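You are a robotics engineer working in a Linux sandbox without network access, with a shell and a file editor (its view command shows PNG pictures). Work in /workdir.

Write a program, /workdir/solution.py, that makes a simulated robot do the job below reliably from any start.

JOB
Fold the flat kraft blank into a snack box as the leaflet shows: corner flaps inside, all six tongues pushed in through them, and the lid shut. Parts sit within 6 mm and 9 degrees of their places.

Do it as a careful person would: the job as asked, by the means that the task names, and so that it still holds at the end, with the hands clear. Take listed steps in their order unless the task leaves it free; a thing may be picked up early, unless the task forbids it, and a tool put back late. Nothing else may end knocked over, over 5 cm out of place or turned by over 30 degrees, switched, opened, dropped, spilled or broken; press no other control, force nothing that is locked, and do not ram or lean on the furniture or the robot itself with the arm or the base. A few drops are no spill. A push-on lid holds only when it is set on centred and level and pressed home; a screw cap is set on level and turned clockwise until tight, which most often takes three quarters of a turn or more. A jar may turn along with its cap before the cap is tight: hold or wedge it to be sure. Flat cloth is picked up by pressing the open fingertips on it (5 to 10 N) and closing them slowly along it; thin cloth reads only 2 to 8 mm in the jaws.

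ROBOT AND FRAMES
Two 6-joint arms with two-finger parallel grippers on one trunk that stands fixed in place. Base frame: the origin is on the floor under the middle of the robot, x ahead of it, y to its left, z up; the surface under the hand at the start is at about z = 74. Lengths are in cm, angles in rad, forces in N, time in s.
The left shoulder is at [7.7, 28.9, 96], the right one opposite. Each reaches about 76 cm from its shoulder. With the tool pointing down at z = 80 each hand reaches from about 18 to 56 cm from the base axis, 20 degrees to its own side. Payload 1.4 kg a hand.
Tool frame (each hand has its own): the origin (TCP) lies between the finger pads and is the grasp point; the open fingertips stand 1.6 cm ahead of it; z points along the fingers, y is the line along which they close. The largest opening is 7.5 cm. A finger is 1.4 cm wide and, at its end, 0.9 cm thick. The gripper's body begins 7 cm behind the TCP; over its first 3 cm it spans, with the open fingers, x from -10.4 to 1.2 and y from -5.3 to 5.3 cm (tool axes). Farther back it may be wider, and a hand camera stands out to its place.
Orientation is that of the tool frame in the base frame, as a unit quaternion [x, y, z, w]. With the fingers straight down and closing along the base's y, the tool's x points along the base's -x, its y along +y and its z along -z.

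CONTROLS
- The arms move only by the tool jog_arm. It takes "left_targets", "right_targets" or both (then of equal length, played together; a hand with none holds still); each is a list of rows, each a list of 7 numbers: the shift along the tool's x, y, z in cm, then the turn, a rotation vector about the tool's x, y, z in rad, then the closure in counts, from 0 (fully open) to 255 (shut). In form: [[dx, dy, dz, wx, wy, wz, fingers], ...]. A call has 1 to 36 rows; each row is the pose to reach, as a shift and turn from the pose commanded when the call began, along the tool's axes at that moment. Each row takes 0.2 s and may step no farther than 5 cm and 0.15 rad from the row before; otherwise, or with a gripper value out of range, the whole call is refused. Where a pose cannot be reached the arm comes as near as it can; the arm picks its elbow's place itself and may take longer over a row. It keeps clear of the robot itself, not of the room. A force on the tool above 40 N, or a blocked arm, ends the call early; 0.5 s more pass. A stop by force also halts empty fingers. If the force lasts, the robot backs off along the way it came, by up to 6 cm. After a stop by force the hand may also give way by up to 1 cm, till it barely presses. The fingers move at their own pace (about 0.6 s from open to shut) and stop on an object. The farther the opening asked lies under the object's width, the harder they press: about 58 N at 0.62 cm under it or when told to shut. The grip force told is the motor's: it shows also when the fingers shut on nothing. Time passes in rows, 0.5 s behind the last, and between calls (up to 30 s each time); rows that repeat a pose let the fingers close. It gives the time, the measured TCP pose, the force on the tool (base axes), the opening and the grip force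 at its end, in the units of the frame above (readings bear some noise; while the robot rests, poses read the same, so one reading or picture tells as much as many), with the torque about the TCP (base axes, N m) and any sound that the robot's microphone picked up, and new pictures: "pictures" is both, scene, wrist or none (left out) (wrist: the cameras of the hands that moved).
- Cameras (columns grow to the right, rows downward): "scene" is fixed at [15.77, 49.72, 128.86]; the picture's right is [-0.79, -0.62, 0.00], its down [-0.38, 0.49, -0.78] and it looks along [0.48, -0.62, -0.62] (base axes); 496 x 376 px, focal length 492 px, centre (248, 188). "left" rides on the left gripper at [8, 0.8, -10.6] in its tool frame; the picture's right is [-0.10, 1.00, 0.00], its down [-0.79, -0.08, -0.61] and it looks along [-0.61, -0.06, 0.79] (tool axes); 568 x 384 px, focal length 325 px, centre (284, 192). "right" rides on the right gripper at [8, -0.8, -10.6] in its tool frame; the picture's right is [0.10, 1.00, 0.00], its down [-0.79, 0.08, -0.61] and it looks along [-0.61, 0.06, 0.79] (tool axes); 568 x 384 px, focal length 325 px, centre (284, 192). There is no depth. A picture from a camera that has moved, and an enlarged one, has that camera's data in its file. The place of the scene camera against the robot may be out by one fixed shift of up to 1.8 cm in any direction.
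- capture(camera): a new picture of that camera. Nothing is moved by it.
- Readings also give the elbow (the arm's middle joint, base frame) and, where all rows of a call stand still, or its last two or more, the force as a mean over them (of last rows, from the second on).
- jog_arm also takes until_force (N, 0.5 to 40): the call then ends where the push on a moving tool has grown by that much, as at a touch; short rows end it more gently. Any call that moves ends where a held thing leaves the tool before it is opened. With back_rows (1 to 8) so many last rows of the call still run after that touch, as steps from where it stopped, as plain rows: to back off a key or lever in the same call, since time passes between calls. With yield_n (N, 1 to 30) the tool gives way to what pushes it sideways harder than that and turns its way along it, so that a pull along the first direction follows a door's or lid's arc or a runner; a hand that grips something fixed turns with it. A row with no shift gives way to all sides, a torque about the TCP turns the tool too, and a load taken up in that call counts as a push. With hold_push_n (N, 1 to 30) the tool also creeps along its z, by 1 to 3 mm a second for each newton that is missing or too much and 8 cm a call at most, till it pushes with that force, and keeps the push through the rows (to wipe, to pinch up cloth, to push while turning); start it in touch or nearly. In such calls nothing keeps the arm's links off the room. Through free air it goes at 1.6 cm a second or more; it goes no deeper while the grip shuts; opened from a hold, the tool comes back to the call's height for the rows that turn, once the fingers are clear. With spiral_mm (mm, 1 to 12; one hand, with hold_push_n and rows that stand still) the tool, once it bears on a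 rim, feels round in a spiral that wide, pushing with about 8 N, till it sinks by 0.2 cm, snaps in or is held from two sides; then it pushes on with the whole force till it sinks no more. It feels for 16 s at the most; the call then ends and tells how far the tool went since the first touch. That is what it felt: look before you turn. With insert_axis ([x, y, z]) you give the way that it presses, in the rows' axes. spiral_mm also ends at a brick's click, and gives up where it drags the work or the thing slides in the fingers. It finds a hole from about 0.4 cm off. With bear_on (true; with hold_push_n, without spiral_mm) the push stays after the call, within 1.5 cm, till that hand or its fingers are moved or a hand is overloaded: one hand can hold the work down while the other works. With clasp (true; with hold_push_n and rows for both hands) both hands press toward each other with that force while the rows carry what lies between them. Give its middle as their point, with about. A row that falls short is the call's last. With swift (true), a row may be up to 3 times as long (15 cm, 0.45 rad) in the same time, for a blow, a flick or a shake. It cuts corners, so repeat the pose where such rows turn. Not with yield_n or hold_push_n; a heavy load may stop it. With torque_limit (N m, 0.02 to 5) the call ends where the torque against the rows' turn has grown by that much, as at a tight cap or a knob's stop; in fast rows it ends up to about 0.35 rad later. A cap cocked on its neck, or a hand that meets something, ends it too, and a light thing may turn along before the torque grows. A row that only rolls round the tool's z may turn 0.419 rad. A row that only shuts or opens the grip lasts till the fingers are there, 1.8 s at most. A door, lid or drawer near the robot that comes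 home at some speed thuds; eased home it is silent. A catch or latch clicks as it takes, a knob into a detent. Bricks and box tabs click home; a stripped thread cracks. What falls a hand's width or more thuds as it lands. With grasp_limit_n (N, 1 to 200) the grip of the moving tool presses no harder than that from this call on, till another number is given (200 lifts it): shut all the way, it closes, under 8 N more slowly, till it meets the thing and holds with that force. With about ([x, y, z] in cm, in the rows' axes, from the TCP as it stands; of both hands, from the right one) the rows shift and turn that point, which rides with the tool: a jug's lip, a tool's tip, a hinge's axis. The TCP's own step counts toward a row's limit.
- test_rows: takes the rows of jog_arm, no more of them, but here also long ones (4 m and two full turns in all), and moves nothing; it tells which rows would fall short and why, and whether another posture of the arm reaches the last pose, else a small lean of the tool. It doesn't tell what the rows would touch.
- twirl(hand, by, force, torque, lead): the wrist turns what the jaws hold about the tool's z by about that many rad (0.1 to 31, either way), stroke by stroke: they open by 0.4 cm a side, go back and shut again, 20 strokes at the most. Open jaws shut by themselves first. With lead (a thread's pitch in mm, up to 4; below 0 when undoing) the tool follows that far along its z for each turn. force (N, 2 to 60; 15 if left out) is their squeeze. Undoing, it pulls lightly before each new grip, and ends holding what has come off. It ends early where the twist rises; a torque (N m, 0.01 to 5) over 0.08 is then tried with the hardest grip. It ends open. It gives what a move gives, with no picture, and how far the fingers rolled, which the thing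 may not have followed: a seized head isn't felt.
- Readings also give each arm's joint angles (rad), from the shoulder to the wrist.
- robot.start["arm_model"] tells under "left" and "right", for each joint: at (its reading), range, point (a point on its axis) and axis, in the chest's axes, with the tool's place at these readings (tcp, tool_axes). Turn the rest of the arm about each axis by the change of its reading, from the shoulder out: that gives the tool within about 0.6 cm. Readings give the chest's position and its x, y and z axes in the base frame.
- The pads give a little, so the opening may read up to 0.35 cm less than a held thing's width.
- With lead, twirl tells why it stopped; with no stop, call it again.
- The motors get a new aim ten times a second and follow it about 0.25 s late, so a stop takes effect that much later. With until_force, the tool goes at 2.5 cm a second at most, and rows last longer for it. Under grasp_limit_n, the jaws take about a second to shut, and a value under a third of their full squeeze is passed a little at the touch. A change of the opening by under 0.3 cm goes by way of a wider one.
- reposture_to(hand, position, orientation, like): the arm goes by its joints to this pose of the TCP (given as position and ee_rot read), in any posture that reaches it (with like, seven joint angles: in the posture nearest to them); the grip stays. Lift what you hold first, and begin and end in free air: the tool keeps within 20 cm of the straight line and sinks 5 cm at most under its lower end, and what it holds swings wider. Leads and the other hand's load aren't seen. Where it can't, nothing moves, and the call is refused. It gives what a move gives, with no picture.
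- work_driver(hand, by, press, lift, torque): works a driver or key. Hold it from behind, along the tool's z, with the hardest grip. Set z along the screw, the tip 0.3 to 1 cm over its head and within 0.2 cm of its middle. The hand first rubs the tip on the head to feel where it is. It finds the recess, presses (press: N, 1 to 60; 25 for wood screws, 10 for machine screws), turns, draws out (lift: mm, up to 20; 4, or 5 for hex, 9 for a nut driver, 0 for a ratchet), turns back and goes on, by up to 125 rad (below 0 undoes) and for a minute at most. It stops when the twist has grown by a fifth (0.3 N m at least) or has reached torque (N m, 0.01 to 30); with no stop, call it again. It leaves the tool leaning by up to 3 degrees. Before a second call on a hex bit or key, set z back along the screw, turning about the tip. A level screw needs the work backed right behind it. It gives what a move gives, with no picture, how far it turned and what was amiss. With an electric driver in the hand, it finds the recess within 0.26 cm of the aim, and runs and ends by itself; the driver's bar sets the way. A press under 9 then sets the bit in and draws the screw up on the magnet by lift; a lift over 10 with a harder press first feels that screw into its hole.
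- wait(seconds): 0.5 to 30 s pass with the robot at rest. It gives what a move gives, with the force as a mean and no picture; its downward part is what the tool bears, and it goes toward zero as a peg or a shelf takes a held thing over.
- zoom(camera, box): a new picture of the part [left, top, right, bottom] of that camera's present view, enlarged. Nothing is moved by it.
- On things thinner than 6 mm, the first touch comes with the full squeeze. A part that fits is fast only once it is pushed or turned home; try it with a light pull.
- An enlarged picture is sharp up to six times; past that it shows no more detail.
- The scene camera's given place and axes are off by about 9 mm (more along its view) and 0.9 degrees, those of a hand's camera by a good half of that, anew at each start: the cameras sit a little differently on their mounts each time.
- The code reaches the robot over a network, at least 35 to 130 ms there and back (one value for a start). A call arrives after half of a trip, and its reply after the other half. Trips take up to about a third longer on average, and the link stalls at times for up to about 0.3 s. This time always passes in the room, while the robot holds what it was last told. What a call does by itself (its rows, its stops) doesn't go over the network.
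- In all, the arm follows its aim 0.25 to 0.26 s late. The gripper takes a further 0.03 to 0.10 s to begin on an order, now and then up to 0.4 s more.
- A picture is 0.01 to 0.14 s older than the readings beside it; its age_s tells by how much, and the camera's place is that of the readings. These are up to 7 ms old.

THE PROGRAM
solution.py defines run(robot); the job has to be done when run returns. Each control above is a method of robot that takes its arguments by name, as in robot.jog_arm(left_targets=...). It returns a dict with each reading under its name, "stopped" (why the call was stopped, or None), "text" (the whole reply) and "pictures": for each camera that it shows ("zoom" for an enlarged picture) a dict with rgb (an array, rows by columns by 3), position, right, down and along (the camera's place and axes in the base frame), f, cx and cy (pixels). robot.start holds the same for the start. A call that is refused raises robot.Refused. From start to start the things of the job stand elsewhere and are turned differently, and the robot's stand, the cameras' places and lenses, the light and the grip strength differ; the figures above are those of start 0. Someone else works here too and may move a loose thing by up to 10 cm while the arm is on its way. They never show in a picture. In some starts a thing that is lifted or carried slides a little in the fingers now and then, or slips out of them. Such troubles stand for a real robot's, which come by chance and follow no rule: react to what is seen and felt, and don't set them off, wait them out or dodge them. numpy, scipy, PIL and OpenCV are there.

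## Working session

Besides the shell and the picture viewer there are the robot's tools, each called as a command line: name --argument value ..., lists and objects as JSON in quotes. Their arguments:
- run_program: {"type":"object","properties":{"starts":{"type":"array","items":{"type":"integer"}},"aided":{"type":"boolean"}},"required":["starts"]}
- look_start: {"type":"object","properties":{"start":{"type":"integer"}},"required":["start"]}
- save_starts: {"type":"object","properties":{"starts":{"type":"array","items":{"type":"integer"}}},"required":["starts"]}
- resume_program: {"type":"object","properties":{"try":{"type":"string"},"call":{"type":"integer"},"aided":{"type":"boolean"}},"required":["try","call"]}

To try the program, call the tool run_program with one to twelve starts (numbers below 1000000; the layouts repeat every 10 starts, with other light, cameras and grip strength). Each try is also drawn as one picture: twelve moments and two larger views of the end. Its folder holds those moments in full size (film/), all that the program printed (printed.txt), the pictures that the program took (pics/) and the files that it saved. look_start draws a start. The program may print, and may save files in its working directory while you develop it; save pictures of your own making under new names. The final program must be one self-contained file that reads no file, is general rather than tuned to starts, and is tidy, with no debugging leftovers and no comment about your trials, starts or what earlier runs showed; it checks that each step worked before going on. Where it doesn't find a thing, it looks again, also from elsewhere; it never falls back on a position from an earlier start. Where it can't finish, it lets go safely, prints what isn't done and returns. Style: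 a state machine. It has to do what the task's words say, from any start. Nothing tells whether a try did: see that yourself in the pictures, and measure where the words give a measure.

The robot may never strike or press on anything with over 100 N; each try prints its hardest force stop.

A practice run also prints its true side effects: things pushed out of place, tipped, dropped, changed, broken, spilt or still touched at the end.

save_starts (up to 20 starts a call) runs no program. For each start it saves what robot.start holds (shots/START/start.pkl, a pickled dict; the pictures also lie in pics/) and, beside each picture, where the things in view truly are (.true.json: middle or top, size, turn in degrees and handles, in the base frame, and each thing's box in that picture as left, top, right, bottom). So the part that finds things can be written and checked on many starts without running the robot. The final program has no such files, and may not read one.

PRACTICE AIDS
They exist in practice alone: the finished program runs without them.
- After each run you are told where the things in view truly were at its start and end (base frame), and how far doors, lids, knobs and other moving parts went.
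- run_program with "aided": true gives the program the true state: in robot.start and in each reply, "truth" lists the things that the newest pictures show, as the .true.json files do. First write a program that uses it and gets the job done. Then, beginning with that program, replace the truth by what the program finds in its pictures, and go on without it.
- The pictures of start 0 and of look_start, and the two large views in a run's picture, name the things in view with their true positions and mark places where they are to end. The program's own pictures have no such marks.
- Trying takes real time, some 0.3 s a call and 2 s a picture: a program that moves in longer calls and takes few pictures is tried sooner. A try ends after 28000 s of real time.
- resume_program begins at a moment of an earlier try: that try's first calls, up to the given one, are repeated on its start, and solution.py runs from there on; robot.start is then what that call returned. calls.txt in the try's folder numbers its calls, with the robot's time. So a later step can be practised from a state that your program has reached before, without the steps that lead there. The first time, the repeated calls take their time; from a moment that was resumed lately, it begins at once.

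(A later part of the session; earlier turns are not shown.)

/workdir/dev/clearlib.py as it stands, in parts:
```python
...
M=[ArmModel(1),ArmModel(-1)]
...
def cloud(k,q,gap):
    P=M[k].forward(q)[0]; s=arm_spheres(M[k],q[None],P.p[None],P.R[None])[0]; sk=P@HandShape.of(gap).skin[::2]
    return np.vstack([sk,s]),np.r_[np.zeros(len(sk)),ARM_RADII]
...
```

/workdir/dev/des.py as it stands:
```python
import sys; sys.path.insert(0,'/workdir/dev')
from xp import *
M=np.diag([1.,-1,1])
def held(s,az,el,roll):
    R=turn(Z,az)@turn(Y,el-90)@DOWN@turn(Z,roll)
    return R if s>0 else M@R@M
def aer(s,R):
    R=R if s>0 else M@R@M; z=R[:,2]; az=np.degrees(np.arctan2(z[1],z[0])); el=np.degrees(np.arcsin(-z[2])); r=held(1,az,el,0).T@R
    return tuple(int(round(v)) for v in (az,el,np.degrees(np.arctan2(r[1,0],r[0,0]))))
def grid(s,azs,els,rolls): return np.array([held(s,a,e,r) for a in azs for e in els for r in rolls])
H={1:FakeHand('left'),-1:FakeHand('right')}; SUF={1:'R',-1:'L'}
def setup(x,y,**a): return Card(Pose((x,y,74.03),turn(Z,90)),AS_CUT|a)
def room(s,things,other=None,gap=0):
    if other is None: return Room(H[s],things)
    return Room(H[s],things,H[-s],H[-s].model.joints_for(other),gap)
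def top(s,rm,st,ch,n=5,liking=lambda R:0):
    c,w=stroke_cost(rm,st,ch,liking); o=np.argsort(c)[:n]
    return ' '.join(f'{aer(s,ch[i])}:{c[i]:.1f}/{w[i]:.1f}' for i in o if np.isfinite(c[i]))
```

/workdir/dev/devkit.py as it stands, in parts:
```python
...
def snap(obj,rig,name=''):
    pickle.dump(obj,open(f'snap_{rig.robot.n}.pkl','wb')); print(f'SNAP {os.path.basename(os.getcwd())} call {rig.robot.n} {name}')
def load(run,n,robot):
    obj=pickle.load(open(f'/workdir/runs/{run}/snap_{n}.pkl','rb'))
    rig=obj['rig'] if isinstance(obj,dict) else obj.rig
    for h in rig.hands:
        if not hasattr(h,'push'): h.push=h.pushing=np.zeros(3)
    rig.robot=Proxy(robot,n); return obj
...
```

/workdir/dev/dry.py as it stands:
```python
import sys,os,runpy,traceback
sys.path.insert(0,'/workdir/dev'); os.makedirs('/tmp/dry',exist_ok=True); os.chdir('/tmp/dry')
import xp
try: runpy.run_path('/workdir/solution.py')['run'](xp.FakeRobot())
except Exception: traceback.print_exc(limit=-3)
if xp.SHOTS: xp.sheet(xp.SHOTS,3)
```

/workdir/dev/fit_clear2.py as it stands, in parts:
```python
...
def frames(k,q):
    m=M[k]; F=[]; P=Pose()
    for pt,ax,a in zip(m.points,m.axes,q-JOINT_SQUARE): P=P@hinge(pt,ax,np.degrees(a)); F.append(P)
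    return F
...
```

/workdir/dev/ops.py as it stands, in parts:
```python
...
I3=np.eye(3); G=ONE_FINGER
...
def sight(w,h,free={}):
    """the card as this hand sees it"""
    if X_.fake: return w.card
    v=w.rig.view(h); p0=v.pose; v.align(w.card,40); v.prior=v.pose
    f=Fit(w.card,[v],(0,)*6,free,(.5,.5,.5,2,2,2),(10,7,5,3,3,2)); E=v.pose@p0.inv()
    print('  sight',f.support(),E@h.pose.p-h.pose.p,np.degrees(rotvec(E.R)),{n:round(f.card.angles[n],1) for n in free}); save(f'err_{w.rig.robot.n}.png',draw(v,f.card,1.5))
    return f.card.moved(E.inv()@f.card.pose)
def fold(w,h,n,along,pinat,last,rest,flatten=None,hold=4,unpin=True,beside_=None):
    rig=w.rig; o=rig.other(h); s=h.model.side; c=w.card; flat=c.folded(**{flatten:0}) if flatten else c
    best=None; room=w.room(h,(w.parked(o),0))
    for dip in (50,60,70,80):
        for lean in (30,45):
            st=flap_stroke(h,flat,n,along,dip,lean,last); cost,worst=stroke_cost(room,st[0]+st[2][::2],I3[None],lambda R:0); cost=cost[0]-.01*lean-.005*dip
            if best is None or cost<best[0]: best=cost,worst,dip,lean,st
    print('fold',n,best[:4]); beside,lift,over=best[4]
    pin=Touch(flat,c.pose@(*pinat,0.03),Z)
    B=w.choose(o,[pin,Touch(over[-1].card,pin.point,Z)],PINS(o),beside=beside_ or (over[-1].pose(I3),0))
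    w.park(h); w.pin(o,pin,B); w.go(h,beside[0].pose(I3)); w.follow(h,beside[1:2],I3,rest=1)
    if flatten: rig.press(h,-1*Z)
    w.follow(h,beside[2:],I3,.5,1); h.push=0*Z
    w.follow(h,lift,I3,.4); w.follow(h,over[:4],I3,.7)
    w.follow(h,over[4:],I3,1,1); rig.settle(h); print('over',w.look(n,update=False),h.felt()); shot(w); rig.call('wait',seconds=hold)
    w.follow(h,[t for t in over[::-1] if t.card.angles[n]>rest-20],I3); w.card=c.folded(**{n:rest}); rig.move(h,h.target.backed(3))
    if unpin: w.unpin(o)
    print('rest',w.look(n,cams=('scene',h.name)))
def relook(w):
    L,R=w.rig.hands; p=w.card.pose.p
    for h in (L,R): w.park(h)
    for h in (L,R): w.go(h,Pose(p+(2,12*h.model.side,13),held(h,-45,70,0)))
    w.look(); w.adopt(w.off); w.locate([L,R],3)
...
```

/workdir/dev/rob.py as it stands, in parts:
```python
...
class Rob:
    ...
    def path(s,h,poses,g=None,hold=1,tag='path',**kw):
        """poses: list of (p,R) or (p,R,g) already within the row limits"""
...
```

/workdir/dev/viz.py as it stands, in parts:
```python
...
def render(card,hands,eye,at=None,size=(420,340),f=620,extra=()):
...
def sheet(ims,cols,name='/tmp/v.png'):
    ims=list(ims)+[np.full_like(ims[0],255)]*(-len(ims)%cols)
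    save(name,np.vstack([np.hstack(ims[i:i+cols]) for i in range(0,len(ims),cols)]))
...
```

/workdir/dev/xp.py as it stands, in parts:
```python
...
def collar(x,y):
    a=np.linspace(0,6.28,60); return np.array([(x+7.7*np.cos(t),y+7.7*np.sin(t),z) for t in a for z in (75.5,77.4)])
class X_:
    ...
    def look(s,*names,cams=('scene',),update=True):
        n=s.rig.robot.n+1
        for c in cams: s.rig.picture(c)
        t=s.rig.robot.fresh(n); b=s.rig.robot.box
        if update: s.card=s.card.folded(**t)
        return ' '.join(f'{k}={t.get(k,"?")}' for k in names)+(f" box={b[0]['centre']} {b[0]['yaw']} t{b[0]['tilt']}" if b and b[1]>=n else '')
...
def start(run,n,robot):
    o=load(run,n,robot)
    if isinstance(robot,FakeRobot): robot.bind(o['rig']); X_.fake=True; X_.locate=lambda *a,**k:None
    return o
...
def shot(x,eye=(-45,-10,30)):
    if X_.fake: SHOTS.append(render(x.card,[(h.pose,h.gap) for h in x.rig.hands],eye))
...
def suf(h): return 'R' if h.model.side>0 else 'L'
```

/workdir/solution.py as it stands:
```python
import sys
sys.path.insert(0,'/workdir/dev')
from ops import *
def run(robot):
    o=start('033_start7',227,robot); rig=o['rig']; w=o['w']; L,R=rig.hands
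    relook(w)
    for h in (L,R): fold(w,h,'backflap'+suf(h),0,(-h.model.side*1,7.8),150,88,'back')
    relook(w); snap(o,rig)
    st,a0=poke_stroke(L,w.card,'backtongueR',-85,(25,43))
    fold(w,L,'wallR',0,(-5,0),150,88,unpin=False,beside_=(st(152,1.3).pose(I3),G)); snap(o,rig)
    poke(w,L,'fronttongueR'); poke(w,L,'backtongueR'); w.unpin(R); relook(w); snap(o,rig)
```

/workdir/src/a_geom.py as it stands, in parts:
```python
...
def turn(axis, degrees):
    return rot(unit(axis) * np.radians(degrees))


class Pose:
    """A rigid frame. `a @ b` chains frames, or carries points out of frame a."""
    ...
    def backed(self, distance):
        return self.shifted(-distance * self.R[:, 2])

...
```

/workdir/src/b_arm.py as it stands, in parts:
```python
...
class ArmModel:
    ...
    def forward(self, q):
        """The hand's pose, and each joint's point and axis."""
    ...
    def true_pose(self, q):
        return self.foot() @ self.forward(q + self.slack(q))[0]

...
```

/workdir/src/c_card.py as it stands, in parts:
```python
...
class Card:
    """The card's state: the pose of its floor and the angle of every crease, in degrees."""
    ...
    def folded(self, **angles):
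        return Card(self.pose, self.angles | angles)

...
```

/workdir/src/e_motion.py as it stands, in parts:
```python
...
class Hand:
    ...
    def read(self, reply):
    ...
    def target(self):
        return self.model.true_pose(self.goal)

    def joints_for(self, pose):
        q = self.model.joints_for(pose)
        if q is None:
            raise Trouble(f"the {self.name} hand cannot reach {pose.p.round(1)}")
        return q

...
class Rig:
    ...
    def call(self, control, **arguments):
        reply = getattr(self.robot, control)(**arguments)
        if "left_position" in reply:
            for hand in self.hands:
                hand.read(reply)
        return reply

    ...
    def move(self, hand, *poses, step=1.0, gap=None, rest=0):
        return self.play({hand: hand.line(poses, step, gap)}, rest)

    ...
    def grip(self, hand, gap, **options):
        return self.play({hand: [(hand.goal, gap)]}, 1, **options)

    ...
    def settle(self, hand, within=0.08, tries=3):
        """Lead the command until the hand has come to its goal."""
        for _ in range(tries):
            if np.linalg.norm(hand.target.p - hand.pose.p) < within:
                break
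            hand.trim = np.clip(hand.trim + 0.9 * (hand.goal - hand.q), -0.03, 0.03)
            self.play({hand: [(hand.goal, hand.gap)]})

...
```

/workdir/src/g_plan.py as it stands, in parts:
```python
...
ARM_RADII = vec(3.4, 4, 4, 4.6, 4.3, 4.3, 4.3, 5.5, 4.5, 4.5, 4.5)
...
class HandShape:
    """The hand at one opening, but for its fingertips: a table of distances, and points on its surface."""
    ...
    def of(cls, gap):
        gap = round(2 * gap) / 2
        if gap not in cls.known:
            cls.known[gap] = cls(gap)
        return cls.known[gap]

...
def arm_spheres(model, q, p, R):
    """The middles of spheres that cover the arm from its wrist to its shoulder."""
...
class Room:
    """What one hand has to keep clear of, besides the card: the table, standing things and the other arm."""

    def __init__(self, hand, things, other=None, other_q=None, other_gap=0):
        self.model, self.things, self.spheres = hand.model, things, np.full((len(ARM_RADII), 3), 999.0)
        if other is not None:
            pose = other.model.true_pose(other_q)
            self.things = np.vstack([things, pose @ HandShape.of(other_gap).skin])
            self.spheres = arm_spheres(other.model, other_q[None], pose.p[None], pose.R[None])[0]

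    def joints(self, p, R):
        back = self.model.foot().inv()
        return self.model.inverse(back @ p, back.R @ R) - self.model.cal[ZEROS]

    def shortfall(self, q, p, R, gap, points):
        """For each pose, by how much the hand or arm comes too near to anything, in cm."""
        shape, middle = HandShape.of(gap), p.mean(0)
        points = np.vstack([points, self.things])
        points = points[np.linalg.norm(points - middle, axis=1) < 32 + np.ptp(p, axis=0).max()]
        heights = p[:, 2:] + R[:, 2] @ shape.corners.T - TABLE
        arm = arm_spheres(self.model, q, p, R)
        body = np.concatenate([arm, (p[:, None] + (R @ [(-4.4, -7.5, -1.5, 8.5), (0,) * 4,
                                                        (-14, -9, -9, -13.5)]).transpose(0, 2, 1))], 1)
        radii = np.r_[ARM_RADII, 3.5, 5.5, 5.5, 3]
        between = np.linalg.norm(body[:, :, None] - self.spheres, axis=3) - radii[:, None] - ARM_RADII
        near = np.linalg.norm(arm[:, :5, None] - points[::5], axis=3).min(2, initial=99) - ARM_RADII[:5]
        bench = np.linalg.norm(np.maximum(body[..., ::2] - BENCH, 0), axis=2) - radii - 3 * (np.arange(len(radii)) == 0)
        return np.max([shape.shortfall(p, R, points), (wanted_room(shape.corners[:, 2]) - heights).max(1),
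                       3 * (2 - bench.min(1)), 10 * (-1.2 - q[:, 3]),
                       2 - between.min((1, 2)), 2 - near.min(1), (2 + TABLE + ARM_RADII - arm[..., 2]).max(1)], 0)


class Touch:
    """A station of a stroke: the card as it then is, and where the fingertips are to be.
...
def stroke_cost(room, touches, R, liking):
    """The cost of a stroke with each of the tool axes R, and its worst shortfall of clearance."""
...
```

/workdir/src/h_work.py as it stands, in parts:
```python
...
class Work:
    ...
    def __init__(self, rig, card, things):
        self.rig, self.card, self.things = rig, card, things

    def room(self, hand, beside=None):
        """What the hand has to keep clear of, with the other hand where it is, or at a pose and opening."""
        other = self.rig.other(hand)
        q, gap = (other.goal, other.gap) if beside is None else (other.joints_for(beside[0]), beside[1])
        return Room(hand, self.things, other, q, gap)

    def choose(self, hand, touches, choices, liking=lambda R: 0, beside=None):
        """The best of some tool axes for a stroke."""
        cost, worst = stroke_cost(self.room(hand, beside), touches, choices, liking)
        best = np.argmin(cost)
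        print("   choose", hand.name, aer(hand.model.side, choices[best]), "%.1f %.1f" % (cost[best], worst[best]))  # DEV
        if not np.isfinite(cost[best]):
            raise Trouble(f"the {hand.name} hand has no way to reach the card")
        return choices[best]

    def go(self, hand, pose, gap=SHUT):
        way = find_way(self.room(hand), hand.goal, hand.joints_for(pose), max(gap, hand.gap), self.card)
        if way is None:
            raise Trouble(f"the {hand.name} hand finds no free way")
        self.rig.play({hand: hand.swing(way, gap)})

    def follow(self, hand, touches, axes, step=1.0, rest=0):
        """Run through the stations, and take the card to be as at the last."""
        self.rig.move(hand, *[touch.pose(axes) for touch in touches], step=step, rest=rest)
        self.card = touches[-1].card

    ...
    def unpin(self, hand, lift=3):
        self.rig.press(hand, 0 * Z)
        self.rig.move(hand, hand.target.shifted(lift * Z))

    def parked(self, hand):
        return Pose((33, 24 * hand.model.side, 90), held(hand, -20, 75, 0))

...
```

```bash
cd /workdir; cat dev/gen_clear.py dev/clearlib.py dev/fit_clear.py dev/fit_clear2.py; ls -la dev/*.pkl; grep -l "test_rows" runs/*/solution.py; grep -h "would meet" runs/*/printed.txt | cut -c1-250 | head
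```

```text
import sys; sys.path.insert(0,'/workdir/dev')
from clearlib import *
def dist2(k,q,g,B):
    a,ra=cloud(k,q,g); b,rb=B; return (np.linalg.norm(a[:,None]-b,axis=2)-ra[:,None]-rb).min()
out=[]
while len(out)<36:
    o=len(out)%2; k=1-o; s=1-2*k; g=rng.choice([0,0,2.5,7.5],2)
    c=vec(rng.uniform(38,45),-s*rng.uniform(0,10),rng.uniform(84,87))
    Po,qo=rand_pose(o,c,vec(0,0,0))
    if qo[3]<-1.1: continue
    path=[home[o]+(qo-home[o])*j/8 for j in range(9)]
    cl=[cloud(o,q,7.5) for q in path]
    if min((a[:,2]-r).min() for a,r in cl)<80 or max((a[:,0]+r).max() for a,r in cl)>54 or min(bench(o,q,7.5) for q in path)<5: continue
    if min(dist2(o,q,7.5,cloud(k,home[k],7.5)) for q in path)<8: continue
    B=cloud(o,qo,g[o]); tests=[]
    for _ in range(1500):
        P,q=rand_pose(k,c+s*3*Y,vec(5,5,3))
        if q[3]<-1.1 or dist2(k,q,g[k],B)>-.0+.6: continue
        d=unit(vec(rng.normal(0,.4),s,rng.normal(0,.3))); track=[]
        for t in np.arange(0,30,.3):
            a=M[k].inverse(P.p+t*d,P.R)
            if not okq(a) or a[3]<-1.1: break
            track.append(a)
            if len(track)%4==0 and dist2(k,a,g[k],B)>6.5: break
        if len(track)<10 or dist2(k,track[-1],g[k],B)<6.5: continue
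        track=track[::-1][:27]; lead=[home[k]+(track[0]-home[k])*j/9 for j in range(1,10)]
        if min(dist2(k,a,g[k],B) for a in lead[2:])<5.5 or min(bench(k,a,g[k]) for a in lead+track[::6])<4: continue
        tests.append(lead+track)
        if len(tests)==25: break
    out.append((o,qo,g,tests)); print(len(tests),end=' ',flush=True)
pickle.dump(out,open('/workdir/dev/clear_samples.pkl','wb'))
"""Samples for mapping the robot's own clearance check."""
import sys; sys.path.insert(0,'/workdir/dev')
from xp import *
M=[ArmModel(1),ArmModel(-1)]
for m in M: m.cal[:]=0
rng=np.random.default_rng(1)
def okq(q,mg=.08): return not np.isnan(q).any() and (q>JOINT_LOW+mg).all() and (q<JOINT_HIGH-mg).all()
def rand_pose(k,c,spread):
    while True:
        el=np.radians(rng.uniform(5,90)); az=rng.uniform(-np.pi,np.pi)
        R=aim(vec(np.cos(el)*np.cos(az),np.cos(el)*np.sin(az),-np.sin(el)),x=(-1,.01,.02))@turn(Z,rng.uniform(0,360))
        p=c+rng.normal(0,1,3)*spread; q=M[k].inverse(p,R)
        if okq(q): return Pose(p,R),q
def cloud(k,q,gap):
    P=M[k].forward(q)[0]; s=arm_spheres(M[k],q[None],P.p[None],P.R[None])[0]; sk=P@HandShape.of(gap).skin[::2]
    return np.vstack([sk,s]),np.r_[np.zeros(len(sk)),ARM_RADII]
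def dist(ql,qr,g):
    a,ra=cloud(0,ql,g[0]); b,rb=cloud(1,qr,g[1]); return (np.linalg.norm(a[:,None]-b,axis=2)-ra[:,None]-rb).min()
def bench(k,q,g):
    a,r=cloud(k,q,g); return (np.linalg.norm(np.maximum(a[:,::2]-vec(13,90),0),axis=1)-r)[:-2].min()
home=[M[0].inverse(vec(30,30,92),DOWN),M[1].inverse(vec(30,-30,92),DOWN)]
import sys,re,collections; sys.path.insert(0,'/workdir/dev')
from clearlib import *
res=pickle.load(open('/workdir/runs/024_start2/clear.pkl','rb'))
print(collections.Counter(tuple(re.findall(r'\(row \d+: ([^;]*);',r[4])) for r in res))
data=[]
for o,qo,g,rows,t in res:
    m=re.search(r'\(row (\d+): ([^;]*);',t)
    if m and 'other arm' in m.group(2):
        i=int(m.group(1))-1
        if i<10: print('early',i); continue
        q=(rows[i]+rows[i-1])/2; hit=True
    elif not m: q=rows[-1]; hit=False
    else: continue
    qs=[qo,q] if o==0 else [q,qo]; data.append((qs,g,hit))
pickle.dump(data,open('/workdir/dev/clear_data.pkl','wb'))
def part(k,q,g,j):
    sk=HandShape.of(g).skin[::2]
    if j>=len(sk): return 'arm%d'%(j-len(sk))
    p=sk[j]
    return 'cam' if p[0]>6.1 else 'bar' if p[0]>1.3 else 'motor' if p[2]<-11.7 else 'body' if p[2]<-8 else 'finger'
T=collections.defaultdict(list)
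for qs,g,hit in data:
    a,ra=cloud(0,qs[0],g[0]); b,rb=cloud(1,qs[1],g[1]); d=np.linalg.norm(a[:,None]-b,axis=2)-ra[:,None]-rb; i,j=np.unravel_index(d.argmin(),d.shape)
    T[(hit,)+tuple(sorted((part(0,qs[0],g[0],i),part(1,qs[1],g[1],j))))].append(d.min())
for k,v in sorted(T.items()):
    if len(v)>4: print(k,len(v),np.percentile(v,[0,10,50,90,100]).round(1))
import sys; sys.path.insert(0,'/workdir/dev')
from clearlib import *
from scipy.optimize import least_squares
data=pickle.load(open('/workdir/dev/clear_data.pkl','rb'))
data+=[([vec(1.044,0.421,1.887,0.379,1.983,-0.37),vec(0.387,1.309,0.424,1.417,1.58,0.375)],[2.5,0],True)]*3
def frames(k,q):
    m=M[k]; F=[]; P=Pose()
    for pt,ax,a in zip(m.points,m.axes,q-JOINT_SQUARE): P=P@hinge(pt,ax,np.degrees(a)); F.append(P)
    return F
# spheres: link, x, z at the square posture, radius
S0=np.array([(4,32.5,121,3.6),(3,38.5,121,3.6),(3,41,121,3.2),(3,36.5,126,3),(2,32.5,128.4,4.6),(2,27.5,128.4,4),(2,22.6,128.4,4),(2,17.7,128.4,4),(2,12.8,127,4),(1,8,122.4,5),(1,8,116,4.5),(1,8,109,4.5)],float)
pre=[]
for qs,g,hit in data:
    F=[frames(k,qs[k]) for k in (0,1)]; sk=[]
    for k in (0,1):
        s=HandShape.of(g[k]).skin; sk.append(M[k].forward(qs[k])[0]@s[s[:,0]<1.3])
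    hh=np.linalg.norm(sk[0][::2,None]-sk[1][::2],axis=2).min()
    pre.append((F,sk,hh,hit))
def dists(S,mg):
    out=[]
    for F,sk,hh,hit in pre:
        C=[np.array([F[k][int(l)]@vec(x,30*(1-2*k),z) for l,x,z,r in S]) for k in (0,1)]; r=S[:,3]
        d=min(hh-mg,(np.linalg.norm(C[0][:,None]-C[1],axis=2)-r[:,None]-r).min()-mg,*[(np.linalg.norm(sk[k][::2,None]-C[1-k],axis=2)-r).min()-mg for k in (0,1)])
        out.append(d)
    return np.array(out)
hit=np.array([p[3] for p in pre]); d=dists(S0,.5); keep=hit|(d<2); pre=[p for p,k in zip(pre,keep) if k]; hit=hit[keep]
def f(v):
    S=S0.copy(); S[:,1:]+=v[:-1].reshape(-1,3); d=dists(S,v[-1]); return np.r_[np.where(hit,d*np.where(d>0,2,1),np.minimum(d,0)),v[:-1]*.3]
r=least_squares(f,np.r_[np.zeros(S0[:,1:].size),.5],max_nfev=12,diff_step=None,x_scale=1.)
S=S0.copy(); S[:,1:]+=r.x[:-1].reshape(-1,3); print(S,r.x[-1]); d=dists(S,r.x[-1]); print(np.percentile(d[hit],[0,10,50,90,97,100]),d[-1],np.percentile(d[~hit],[0,3,10,50]))
-rw-r--r-- 1 agent agent   89481 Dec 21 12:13 dev/clear_data.pkl
-rw-r--r-- 1 agent agent 2536052 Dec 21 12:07 dev/clear_samples.pkl
runs/003_start0/solution.py
runs/020_start7/solution.py
runs/023_start7/solution.py
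runs/024_start2/solution.py
  NOTE 258 None ["left hand out of reach, approached as far as the arm can: row 8 (row 8: the arm would meet the robot's body; short by 0.3 cm and 0.07 rad)"]
left hand out of reach, approached as far as the arm can: row 8 (row 8: the arm would meet the robot's body; short by 0.3 cm and 0.07 rad)
left hand would fall short: row 2, 3, 4, 5, 6, 7, 8, 9, 10, 11, 12, 13 (row 2: the arm would meet the robot's body; short by 12.0 cm and 0.0 rad; no clear posture reaches the last pose from here)
left hand would fall short: row 16, 17, 18, 19, 20, 21, 22, 23, 24, 25, 26, 27, 28, 29, 30, 31, 32, 33, 34, 35 (row 16: the arm would meet the robot's body; short by 0.8 cm and 0.0 rad; no clear posture reaches the last pose from here)
  NOTE 258 None ["left hand out of reach, approached as far as the arm can: row 15 (row 15: the arm would meet the robot's body; short by 0.3 cm and 0.087 rad)"]
left hand out of reach, approached as far as the arm can: row 15 (row 15: the arm would meet the robot's body; short by 0.3 cm and 0.087 rad)
  NOTE 259 None ['left hand out of reach, approached as far as the arm can: row 23 (row 23: the arm would meet the other arm; short by 0.6 cm and 0.07 rad)']
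left hand out of reach, approached as far as the arm can: row 23 (row 23: the arm would meet the other arm; short by 0.6 cm and 0.07 rad)
  NOTE 281 None ["left hand out of reach, approached as far as the arm can: row 16 (row 16: the arm would meet the robot's body; short by 0.8 cm and 0.105 rad)"]
left hand out of reach, approached as far as the arm can: row 16 (row 16: the arm would meet the robot's body; short by 0.8 cm and 0.105 rad)
```

```bash
cd /workdir; cat > /tmp/a.py <<'E'
import sys,collections; sys.path.insert(0,'/workdir/dev')
from clearlib import *
data=pickle.load(open('/workdir/dev/clear_data.pkl','rb'))
data+=[([vec(1.044,0.421,1.887,0.379,1.983,-0.37),vec(0.387,1.309,0.424,1.417,1.58,0.375)],[2.5,0],True),([vec(0.593,0.396,2.161,0.405,1.691,0.7),vec(0.764,0.698,1.806,0.375,1.569,0.473)],[0,0],True)]
def part(g,j):
    sk=HandShape.of(g).skin[::2]
    if j>=len(sk): return 'arm%d'%(j-len(sk)),None
    p=sk[j]
    return ('cam' if p[0]>6.1 else 'bar' if p[0]>1.3 else 'motor' if p[2]<-11.7 else 'body' if p[2]<-8 else 'finger'),p
T=collections.defaultdict(list)
for qs,g,hit in data:
    a,ra=cloud(0,qs[0],g[0]); b,rb=cloud(1,qs[1],g[1]); d=np.linalg.norm(a[:,None]-b,axis=2)-ra[:,None]-rb; i,j=np.unravel_index(d.argmin(),d.shape)
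    T[(hit,)+tuple(sorted((part(g[0],i)[0],part(g[1],j)[0])))].append(d.min())
print(part(g[0],i),part(g[1],j),d.min())
for k,v in sorted(T.items()):
    if len(v)>2 and k[0]: print(k,len(v),np.percentile(v,[0,10,50,90,100]).round(1))
print(len(data),sum(h for *_,h in data))
P=[M[k].forward(qs[k])[0] for k in (0,1)]
c=Card(Pose((42.2,1.2,74.03),turn(Z,94)),AS_CUT)
sheet([render(c,[(P[0],0),(P[1],0)],e,at=vec(33,5,84)) for e in ((-60,0,10),(0,1,70),(60,0,10))],3)
E
python3 /tmp/a.py
```

```text
('arm1', None) ('arm1', None) -2.816046650729123
(True, 'arm0', 'arm1') 4 [-1.3 -1.2 -0.6  0.8  1.3]
(True, 'arm1', 'arm1') 21 [-2.8 -2.5 -2.  -0.8 -0.2]
(True, 'arm1', 'arm2') 18 [-1.7 -1.6 -0.9  0.2  0.8]
(True, 'arm1', 'arm3') 11 [-0.4 -0.3  0.1  0.3  0.6]
(True, 'arm1', 'body') 23 [-2.4 -1.6 -1.1 -0.7 -0.2]
(True, 'arm1', 'cam') 13 [-2.6 -2.5 -2.1 -1.4 -0.7]
(True, 'arm1', 'finger') 14 [-1.8 -1.7 -1.  -0.6 -0.2]
(True, 'arm1', 'motor') 4 [-0.2 -0.2  0.1  0.6  0.7]
(True, 'arm2', 'cam') 6 [-3.  -2.3 -1.  -0.   0.2]
(True, 'arm2', 'finger') 4 [-0.7 -0.5 -0.2  0.1  0.2]
902 123
```

```bash
cd /workdir; ls runs/042_start7/film | tail -4; python3 -c "
from PIL import Image
print(Image.open('runs/042_start7/film.png').size)"
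```

```text
08_353s.png
09_366s.png
10_366s.png
11_366s.png
(1280, 1000)
```

```bash
cd /workdir; python3 - <<'E'
s=open('src/g_plan.py').read()
old=s[s.index("    def __init__(self, hand, things, other=None"):s.index("    def joints(self, p, R):")]
new='''    def __init__(self, hand, things, other=None, places=()):
        """The other arm is taken to be at all of its places, each given by joint angles and opening."""
        self.model, self.things, self.spheres = hand.model, things, np.full((len(ARM_RADII), 3), 999.0)
        for q, gap in places:
            pose = other.model.true_pose(q)
            self.things = np.vstack([self.things, pose @ HandShape.of(gap).skin])
            self.spheres = np.vstack([self.spheres, arm_spheres(other.model, q[None], pose.p[None], pose.R[None])[0]])

'''
s=s.replace(old,new)
s=s.replace("- radii[:, None] - ARM_RADII\n","- radii[:, None]\n        between -= np.resize(ARM_RADII, len(self.spheres))\n")
s=s.replace("2 - between.min((1, 2)), 2 - near.min(1)","1.2 - between.min((1, 2)), 1.2 - near.min(1)")
open('src/g_plan.py','w').write(s)
s=open('src/h_work.py').read()
old=s[s.index("    def room(self, hand, beside=None):"):s.index("    def choose(self")]
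new='''    def room(self, hand, beside=None):
        """What the hand has to keep clear of, with the other hand where it is, or at some poses and openings."""
        other = self.rig.other(hand)
        places = [(other.goal, other.gap)] if beside is None else [(other.joints_for(p), gap) for p, gap in beside]
        return Room(hand, self.things, other, places)

'''
s=s.replace(old,new)
open('src/h_work.py','w').write(s)
s=open('dev/ops.py').read()
s=s.replace("(w.parked(o),0))","[(w.parked(o),0)])")
s=s.replace("beside=beside_ or (over[-1].pose(I3),0))","beside=[(t.pose(I3),0) for t in (beside[1],over[0],over[5],over[-1])]+(beside_ or []))")
open('dev/ops.py','w').write(s)
s=open('dev/des.py').read()
s=s.replace("    return Room(H[s],things,H[-s],H[-s].model.joints_for(other),gap)","    return Room(H[s],things,H[-s],[(H[-s].model.joints_for(o),gap) for o in (other if isinstance(other,list) else [other])])")
open('dev/des.py','w').write(s)
E
sed -i "s/beside_=(st(152,1.3).pose(I3),G))/beside_=[(st(152,1.3).pose(I3),G)])/" solution.py
time python3 dev/dry.py 2>&1 | grep -E "choose|poke|Error|Trouble|fold"
```

```text
fold backflapR (np.float64(-0.9865000039339066), array([-0.46]), 80, 45)
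   choose right (-75, 65, -60) -0.2 -0.8
fold backflapL (np.float64(-0.9395515766714992), array([-0.63]), 60, 45)
   choose left (-75, 75, -60) -0.3 -0.9
fold wallR (np.float64(-1.1), array([-1.18]), 70, 45)
   choose right (-30, 65, -30) -0.2 -0.8
poke fronttongueR (array([-0.3]), array([-1.28]))
poke backtongueR (array([0.11]), array([0.03]))
real	0m18.853s
user	0m18.560s
sys	0m0.443s
```

resume_program --try "033_start7" --call 227 --aided true

```text
start 7: the program ran to its end; ended at 544 s after 124 calls; force stops 0; side effects: none; picture: runs/043_start7/film.png
truly, at the start (base frame, cm): kraft snack box middle [44.6, -4.2, 74.0], turned -1.0 degrees; kraft snack box left back tongue middle [33.1, 0.0, 75.0], turned to -0.0 degrees (shut 65.0, open 0.0); kraft snack box left lid skirt middle [36.1, 13.9, 74.3], turned to 12.0 degrees (shut 90.0, open 0.0); kraft snack box left back corner flap middle [36.3, 4.5, 74.0], turned to 0.0 degrees (shut 90.0, open 0.0); kraft snack box left lid tongue middle [35.9, 17.7, 74.4], turned to -0.0 degrees (shut 36.0, open 0.0); kraft snack box left front corner flap middle [34.7, -12.6, 74.7], turned to -0.0 degrees (shut 90.0, open 0.0); kraft snack box left front tongue middle [32.9, -7.8, 75.0], turned to -0.0 degrees (shut 65.0, open 0.0); kraft snack box left lid corner flap middle [36.1, 21.2, 74.3], turned to -0.0 degrees (shut 90.0, open 0.0); kraft snack box left wall middle [34.7, -4.0, 74.7], turned to 11.9 degrees (shut 90.0, open 0.0); kraft snack box front wall middle [44.3, -13.0, 74.7], turned to 11.8 degrees (shut 90.0, open 0.0); kraft snack box lid middle [45.0, 13.7, 74.0], turned to -0.0 degrees (shut 90.0, open 0.0); kraft snack box back wall middle [44.8, 4.7, 74.0], turned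 to -0.0 degrees (shut 90.0, open 0.0); large gold collar middle [43.5, -30.0, 75.7], turned -90.0 degrees; kraft snack box lid lip middle [45.2, 21.0, 74.4], turned to 12.0 degrees (shut 90.0, open 0.0); kraft snack box right front corner flap middle [54.0, -13.1, 74.7], turned to -0.0 degrees (shut 90.0, open 0.0); kraft snack box right back corner flap middle [53.2, 4.0, 74.0], turned to 0.0 degrees (shut 90.0, open 0.0)
truly, at the end (base frame, cm): kraft snack box middle [42.2, 1.1, 74.1], turned 94.0 degrees; kraft snack box right front tongue middle [45.7, 7.1, 78.7], turned to 12.7 degrees (shut 65.0, open 0.0); kraft snack box left front tongue middle [46.9, -9.8, 76.0], turned to -0.0 degrees (shut 65.0, open 0.0); kraft snack box right wall middle [41.8, 7.3, 77.0], turned to 102.8 degrees (shut 90.0, open 0.0); kraft snack box right back tongue middle [37.9, 6.7, 78.7], turned to 3.4 degrees (shut 65.0, open 0.0); kraft snack box left back tongue middle [39.1, -10.3, 76.0], turned to -0.0 degrees (shut 65.0, open 0.0); kraft snack box left wall middle [42.9, -8.5, 75.3], turned to 24.4 degrees (shut 90.0, open 0.0); kraft snack box right front corner flap middle [50.0, 8.5, 77.3], turned to 89.4 degrees (shut 90.0, open 0.0); kraft snack box left front corner flap middle [50.9, -5.2, 77.3], turned to 86.3 degrees (shut 90.0, open 0.0); kraft snack box left back corner flap middle [34.3, -7.9, 74.2], turned to 4.0 degrees (shut 90.0, open 0.0); kraft snack box right back corner flap middle [33.2, 7.5, 75.7], turned to 83.1 degrees (shut 90.0, open 0.0); kraft snack box front wall middle [51.0, 1.7, 74.5], turned to 7.7 degrees (shut 90.0, open 0.0); kraft snack box back wall middle [33.3, 0.5, 74.1], turned to -0.1 degrees (shut 90.0, open 0.0); large gold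 collar middle [43.5, -30.0, 75.7], turned -90.0 degrees; kraft snack box left lid skirt middle [25.0, -9.0, 73.3], turned to 12.0 degrees (shut 90.0, open 0.0); kraft snack box right lid skirt middle [23.7, 8.8, 73.3], turned to 12.0 degrees (shut 90.0, open 0.0)
truly, parts that move: kraft snack box left back tongue turns from 65 (shut) to 0 (open) degrees: -0 at the start, -0 to -0 on the way, -0 at the end; kraft snack box left lid skirt turns from 90 (shut) to 0 (open) degrees: 12 at the start, 12 to 12 on the way, 12 at the end; kraft snack box left back corner flap turns from 90 (shut) to 0 (open) degrees: 0 at the start, 0 to 21 on the way, 4 at the end; kraft snack box left lid tongue turns from 36 (shut) to 0 (open) degrees: -0 at the start, -0 to -0 on the way, -0 at the end; kraft snack box left front corner flap turns from 90 (shut) to 0 (open) degrees: -0 at the start, -0 to 86.5 on the way, 86.3 at the end; kraft snack box left front tongue turns from 65 (shut) to 0 (open) degrees: -0 at the start, -0 to -0 on the way, -0 at the end; kraft snack box left lid corner flap turns from 90 (shut) to 0 (open) degrees: -0 at the start, -0 to 0.1 on the way, 0.1 at the end; kraft snack box left wall turns from 90 (shut) to 0 (open) degrees: 11.9 at the start, 11.9 to 24.5 on the way, 24.4 at the end
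pL (np.float64(-0.8728136492485334), array([-0.41]), 60, 45)
   choose left (-75, 75, -60) -0.3 -0.9
over backflapL=3.6 box=[42.2, 1.2, 74.0] 94.0 t0 [ 0.1  -0.46  0.11]
rest backflapL=3.6 box=[42.2, 1.2, 74.1] 94.0 t0
  locate [41.44  1.74 74.03] [-0.01  0.   94.72] (846, 852) {'wallL': 24.4, 'frontflapL': 86.6, 'frontflapR': 90.0, 'backflapR': 84.0}
SNAP 043_start7 call 279 
fold wallR (np.float64(-1.1), array([-1.06]), 70, 45)
   choose right (-30, 65, -30) -0.2 -0.8
over wallR=148.2 box=[42.2, 1.1, 74.0] 94.0 t0 [-0.7   0.57  0.64]
rest wallR=87.0 box=[42.2, 1.1, 74.0] 94.0 t0
SNAP 043_start7 call 298 
poke fronttongueR (array([-0.3]), array([-1.28]))
  sight (132, 148) [ 0.1  -0.17 -0.1 ] [-0.08  0.35 -0.36] {'wallR': np.float64(86.9)}
   100 wallR=102.2 fronttongueR=0.3 frontflapR=101.9 box=[42.2, 1.1, 74.0] 94.0 t0 [11.71 -3.9   0.21]
   120 wallR=125.5 fronttongueR=2.4 frontflapR=125.6 box=[42.2, 1.1, 74.0] 94.0 t0 [11.9  -3.95  0.67]
   140 wallR=146.5 fronttongueR=15.1 frontflapR=147.4 box=[42.2, 1.1, 74.0] 94.0 t0 [11.87 -3.9   0.89]
   152 wallR=160.7 fronttongueR=26.6 frontflapR=161.6 box=[42.2, 1.1, 74.0] 94.0 t0 [12.07 -3.92  1.13]
   152 wallR=167.3 fronttongueR=29.2 frontflapR=160.6 box=[42.2, 1.1, 74.0] 94.0 t0 [12.08 -3.93  1.8 ]
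   back wallR=102.2 fronttongueR=12.7 frontflapR=91.4 box=[42.2, 1.1, 74.0] 94.0 t0 [11.73 -3.99  0.92]
   out wallR=100.4 fronttongueR=12.7 frontflapR=89.4 box=[42.2, 1.1, 74.0] 94.0 t0 [11.7  -3.89 -1.47]
poke backtongueR (array([-0.01]), array([-0.04]))
  sight (237, 250) [-0.13 -0.03 -0.07] [-0.07  0.05  0.32] {'wallR': np.float64(99.6)}
   100 wallR=103.6 backtongueR=-0.0 frontflapR=89.4 box=[42.2, 1.1, 74.0] 94.0 t0 [11.67  3.99  0.18]
   120 wallR=127.0 backtongueR=3.0 frontflapR=89.4 box=[42.2, 1.1, 74.0] 94.0 t0 [11.62  3.97  0.67]
   140 wallR=151.5 backtongueR=6.7 frontflapR=89.4 box=[42.2, 1.1, 74.0] 94.0 t0 [11.89  3.88  1.03]
   152 wallR=167.6 backtongueR=4.7 frontflapR=89.4 box=[42.2, 1.1, 74.0] 94.0 t0 [12.18  3.93  1.3 ]
   152 wallR=172.0 backtongueR=15.4 frontflapR=89.4 box=[42.2, 1.1, 74.0] 94.0 t0 [12.25  3.88  1.94]
   back wallR=103.2 backtongueR=3.4 frontflapR=89.4 box=[42.2, 1.1, 74.0] 94.0 t0 [11.62  3.88  0.89]
   out wallR=102.8 backtongueR=3.4 frontflapR=89.4 box=[42.2, 1.1, 74.0] 94.0 t0 [11.72  3.8  -1.52]
  locate [41.44  1.7  74.03] [-0.   -0.   94.56] (714, 751) {'wallL': 24.3, 'frontflapL': 86.5, 'wallR': 103.0, 'frontflapR': 89.9, 'backflapR': 84.0}
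SNAP 043_start7 call 351
```

```bash
cd /workdir; cat >> dev/ops.py <<'E'
def tongue_station(c,t,a,phi,slant,side,p,gap=None,back=0.):
    """jaws across the strip above a tongue; slant>0: the +x corner leads; side: sign of tool y along the tongue's normal"""
    wall,root,way,_=PARTS[t]; k=c.folded(**{wall:a,t:phi}); F=k.frames[t]; way=vec(*way,0); strip=.83 if 'lid' not in t else .57
    A=aim(way,y=side*Z)@turn(Y,-slant); ps=np.radians(slant); ph=np.radians(phi)
    thick=.08+strip*np.sin(ph)+.08*abs(np.cos(ph))
    # corner (0.7,0) lies p beyond the root; centre the cut of the pad with the root line
    lat=np.cross(way,Z); lat*=np.sign(lat@A[:,0])
    right=p*np.tan(ps); left=min(p/np.tan(ps) if slant else 9,1.4/np.cos(ps)-right)
    corner=vec(*root,0)+way*p+lat*(left-right)/2
    tip=corner-A[:,0]*.7+Z*(thick/2-.08)
    return Touch(k,F@tip,None,thick if gap is None else gap,back=back,ride=F.R@A,without=(wall,))
def crease(w,h,t,slant,side,p,first,last,limit=8,home=None):
    rig=w.rig; wall=PARTS[t][0]; N=(wall,t,'frontflap'+suf(h)); keep=w.card
    def plan(c):
        a0=c.angles[wall]; S=lambda u,**k:tongue_station(c,t,a0+u*(last[0]-a0),first+u*(last[1]-first),slant,side,p,**k)
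        return S
    S=plan(w.card); print('crease',t,[ (aer(h.model.side,S(u).ride),stroke_cost(w.room(h),[S(u)],I3[None],lambda R:0)) for u in (0,1)])
    w.go(h,S(0,gap=G,back=2.5).pose(I3),G); rig.settle(h); c=sight(w,h,{wall:4}); S=plan(c)
    def rep(tag,k): print('  ',tag,w.look(*N,cams=(h.name,),update=False),k.card.frames[t].inv()@h.pose.p,k.card.frames[t].inv()@k.point,h.opening,round(k.gap,2))
    w.follow(h,[S(0)],I3,.4,1); rig.settle(h); rig.grip(h,SHUT,grasp_limit_n=limit); rep('clamped',S(0)); shot(w)
    for u in (.33,.66,1):
        w.follow(h,[S(m) for m in np.linspace(u-.33,u,4)[1:]],I3,.5,1); rep(u,S(u))
    rig.settle(h); rep('settled',S(1)); shot(w); rig.call('wait',seconds=3)
    w.follow(h,[S(m) for m in np.linspace(1,.3,5)],I3,.6,1); rep('back',S(.3))
    rig.grip(h,1.4); rig.move(h,h.target.backed(2.5),step=.5); rep('out',S(.3)); w.card=keep; w.look(cams=(h.name,))
E
cat > /tmp/a.py <<'E'
import sys; sys.path.insert(0,'/workdir/dev')
from ops import *
from des import H,setup,room
for s,nm in ((1,'R'),(-1,'L')):
  for bx,by in ((42,1),(46,1),(52,6)):
    c=setup(bx,by,frontflapL=88,frontflapR=88,backflapL=88,backflapR=88); rm=room(s,collar(bx+1,by-31))
    for t in ('fronttongue','backtongue'):
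        out=[]
        for side in (1,-1):
            for slant in (0,15,30,45):
                r=[]
                for a,phi in ((65,30),(87,37),(130,105)):
                    k=tongue_station(c,t+nm,a,phi,slant,side,.7,gap=2.5 if phi<50 else None); co,wo=stroke_cost(rm,[k],I3[None],lambda R:0)
                    r.append('%.1f'%wo[0] if np.isfinite(co[0]) else '--')
                if r[-1]!='--': out.append(f'{side}/{slant}:'+','.join(r)+str(aer(s,k.ride)))
        print(nm,bx,t,' '.join(out))
E
python3 /tmp/a.py
```

```text
R 42 fronttongue -1/0:-1.5,-0.6,1.3(-90, 25, -90) -1/15:-2.2,-1.4,1.3(-74, 24, -83) -1/30:-2.2,-1.5,0.8(-58, 21, -77) -1/45:-0.7,-0.9,1.9(-42, 17, -72)
R 42 backtongue -1/0:-3.2,-2.3,-0.2(-90, 25, -90) -1/15:-3.2,-2.2,0.1(-74, 24, -83) -1/30:-2.9,-2.0,1.0(-58, 21, -77)
R 46 fronttongue -1/0:-1.5,-0.6,1.3(-90, 25, -90) -1/15:-2.2,-1.4,1.3(-74, 24, -83) -1/30:-2.2,-1.5,0.8(-58, 21, -77) -1/45:-1.4,-0.9,1.9(-42, 17, -72)
R 46 backtongue -1/0:-3.2,-2.3,-0.2(-90, 25, -90) -1/15:-3.2,-2.2,0.1(-74, 24, -83) -1/30:-3.1,-2.0,0.4(-58, 21, -77)
R 52 fronttongue -1/0:--,--,1.6(-90, 25, -90) -1/15:-2.2,-1.4,1.3(-74, 24, -83) -1/30:-2.2,-1.5,0.8(-58, 21, -77) -1/45:-1.4,-0.9,1.9(-42, 17, -72)
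R 52 backtongue -1/0:-3.2,-2.3,-0.2(-90, 25, -90) -1/15:-3.2,-2.2,0.1(-74, 24, -83) -1/30:-3.1,-2.0,0.4(-58, 21, -77) -1/45:-1.2,-1.9,1.0(-42, 17, -72)
L 42 fronttongue 1/0:-1.5,-0.6,1.3(-90, 25, -90) 1/15:-2.2,-1.4,1.3(-74, 24, -83) 1/30:-2.2,-1.5,0.8(-58, 21, -77) 1/45:-0.8,-0.9,1.9(-42, 17, -72)
L 42 backtongue 1/0:-2.9,-2.3,-0.2(-90, 25, -90) 1/15:-3.0,-2.2,0.1(-74, 24, -83) 1/30:-2.6,-2.0,1.0(-58, 21, -77)
L 46 fronttongue 1/0:-1.5,-0.6,1.3(-90, 25, -90) 1/15:-2.2,-1.4,1.3(-74, 24, -83) 1/30:-2.2,-1.5,0.8(-58, 21, -77) 1/45:-1.4,-0.9,1.9(-42, 17, -72)
L 46 backtongue 1/0:-2.9,-2.3,-0.2(-90, 25, -90) 1/15:-3.0,-2.2,0.1(-74, 24, -83) 1/30:-3.1,-2.0,0.4(-58, 21, -77)
L 52 fronttongue 1/0:1.4,--,1.5(-90, 25, -90) 1/15:-2.2,-1.4,1.3(-74, 24, -83) 1/30:-2.2,-1.5,0.8(-58, 21, -77) 1/45:-1.4,-0.9,1.9(-42, 17, -72)
L 52 backtongue 1/0:-2.9,-2.3,-0.2(-90, 25, -90) 1/15:-3.0,-2.2,0.1(-74, 24, -83) 1/30:-3.1,-2.0,0.4(-58, 21, -77) 1/45:-1.2,-1.9,0.8(-42, 17, -72)
```

```bash
cd /workdir; python3 - <<'E'
s=open('dev/ops.py').read()
s=s.replace("k=c.folded(**{wall:a,t:phi}); F=k.frames[t]; way","fl='frontflap'+t[-1]; k=c.folded(**{wall:a,t:phi}|({fl:max(a,c.angles[fl])} if 'lid' not in t else {})); F=k.frames[t]; way")
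open('dev/ops.py','w').write(s)
E
cat > solution.py <<'E'
import sys
sys.path.insert(0,'/workdir/dev')
from ops import *
def run(robot):
    o=start('043_start7',298,robot); rig=o['rig']; w=o['w']; L,R=rig.hands
    crease(w,L,'fronttongueR',30,-1,.7,37,(130,105)); crease(w,L,'backtongueR',0,-1,.7,37,(130,105))
    w.unpin(R); relook(w); snap(o,rig)
E
python3 dev/dry.py | cut -c1-200
```

```text
crease fronttongueR [((-43, 42, -59), (array([-0.3]), array([-1.46]))), ((-53, 21, -77), (array([0.41]), array([0.12])))]
   clamped wallR=? fronttongueR=? frontflapR=? [12.01 -4.11  0.24] [12.02 -4.1   0.24] 0.0 0.64
   0.33 wallR=? fronttongueR=? frontflapR=? [11.93 -3.97  0.12] [12.02 -4.1   0.34] 0.0 0.84
   0.66 wallR=? fronttongueR=? frontflapR=? [11.98 -3.96  0.15] [12.02 -4.1   0.38] 0.0 0.91
   1 wallR=? fronttongueR=? frontflapR=? [12.01 -4.18  0.33] [12.02 -4.1   0.37] 0.0 0.9
   settled wallR=? fronttongueR=? frontflapR=? [12.02 -4.11  0.37] [12.02 -4.1   0.37] 0.0 0.9
   back wallR=? fronttongueR=? frontflapR=? [12.11 -4.23  0.55] [12.02 -4.1   0.33] 0.0 0.82
   out wallR=? fronttongueR=? frontflapR=? [14.29 -2.73  0.32] [12.02 -4.1   0.33] 1.4117647058823528 0.82
crease backtongueR [((-85, 50, -90), (array([-0.3]), array([-2.13]))), ((-85, 25, -90), (array([-0.2]), array([-0.67])))]
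   clamped wallR=? backtongueR=? frontflapR=? [11.65  3.91  0.23] [11.67  3.9   0.24] 0.0 0.64
   0.33 wallR=? backtongueR=? frontflapR=? [11.6   4.    0.16] [11.67  3.9   0.34] 0.0 0.84
   0.66 wallR=? backtongueR=? frontflapR=? [11.64  4.02  0.19] [11.67  3.9   0.38] 0.0 0.91
   1 wallR=? backtongueR=? frontflapR=? [11.69  4.03  0.19] [11.67  3.9   0.37] 0.0 0.9
   settled wallR=? backtongueR=? frontflapR=? [11.67  3.91  0.35] [11.67  3.9   0.37] 0.0 0.9
   back wallR=? backtongueR=? frontflapR=? [11.75  3.8   0.51] [11.67  3.9   0.33] 0.0 0.82
   out wallR=? backtongueR=? frontflapR=? [14.33  3.92  0.44] [11.67  3.9   0.33] 1.4117647058823528 0.82
SNAP dry call 347 
```

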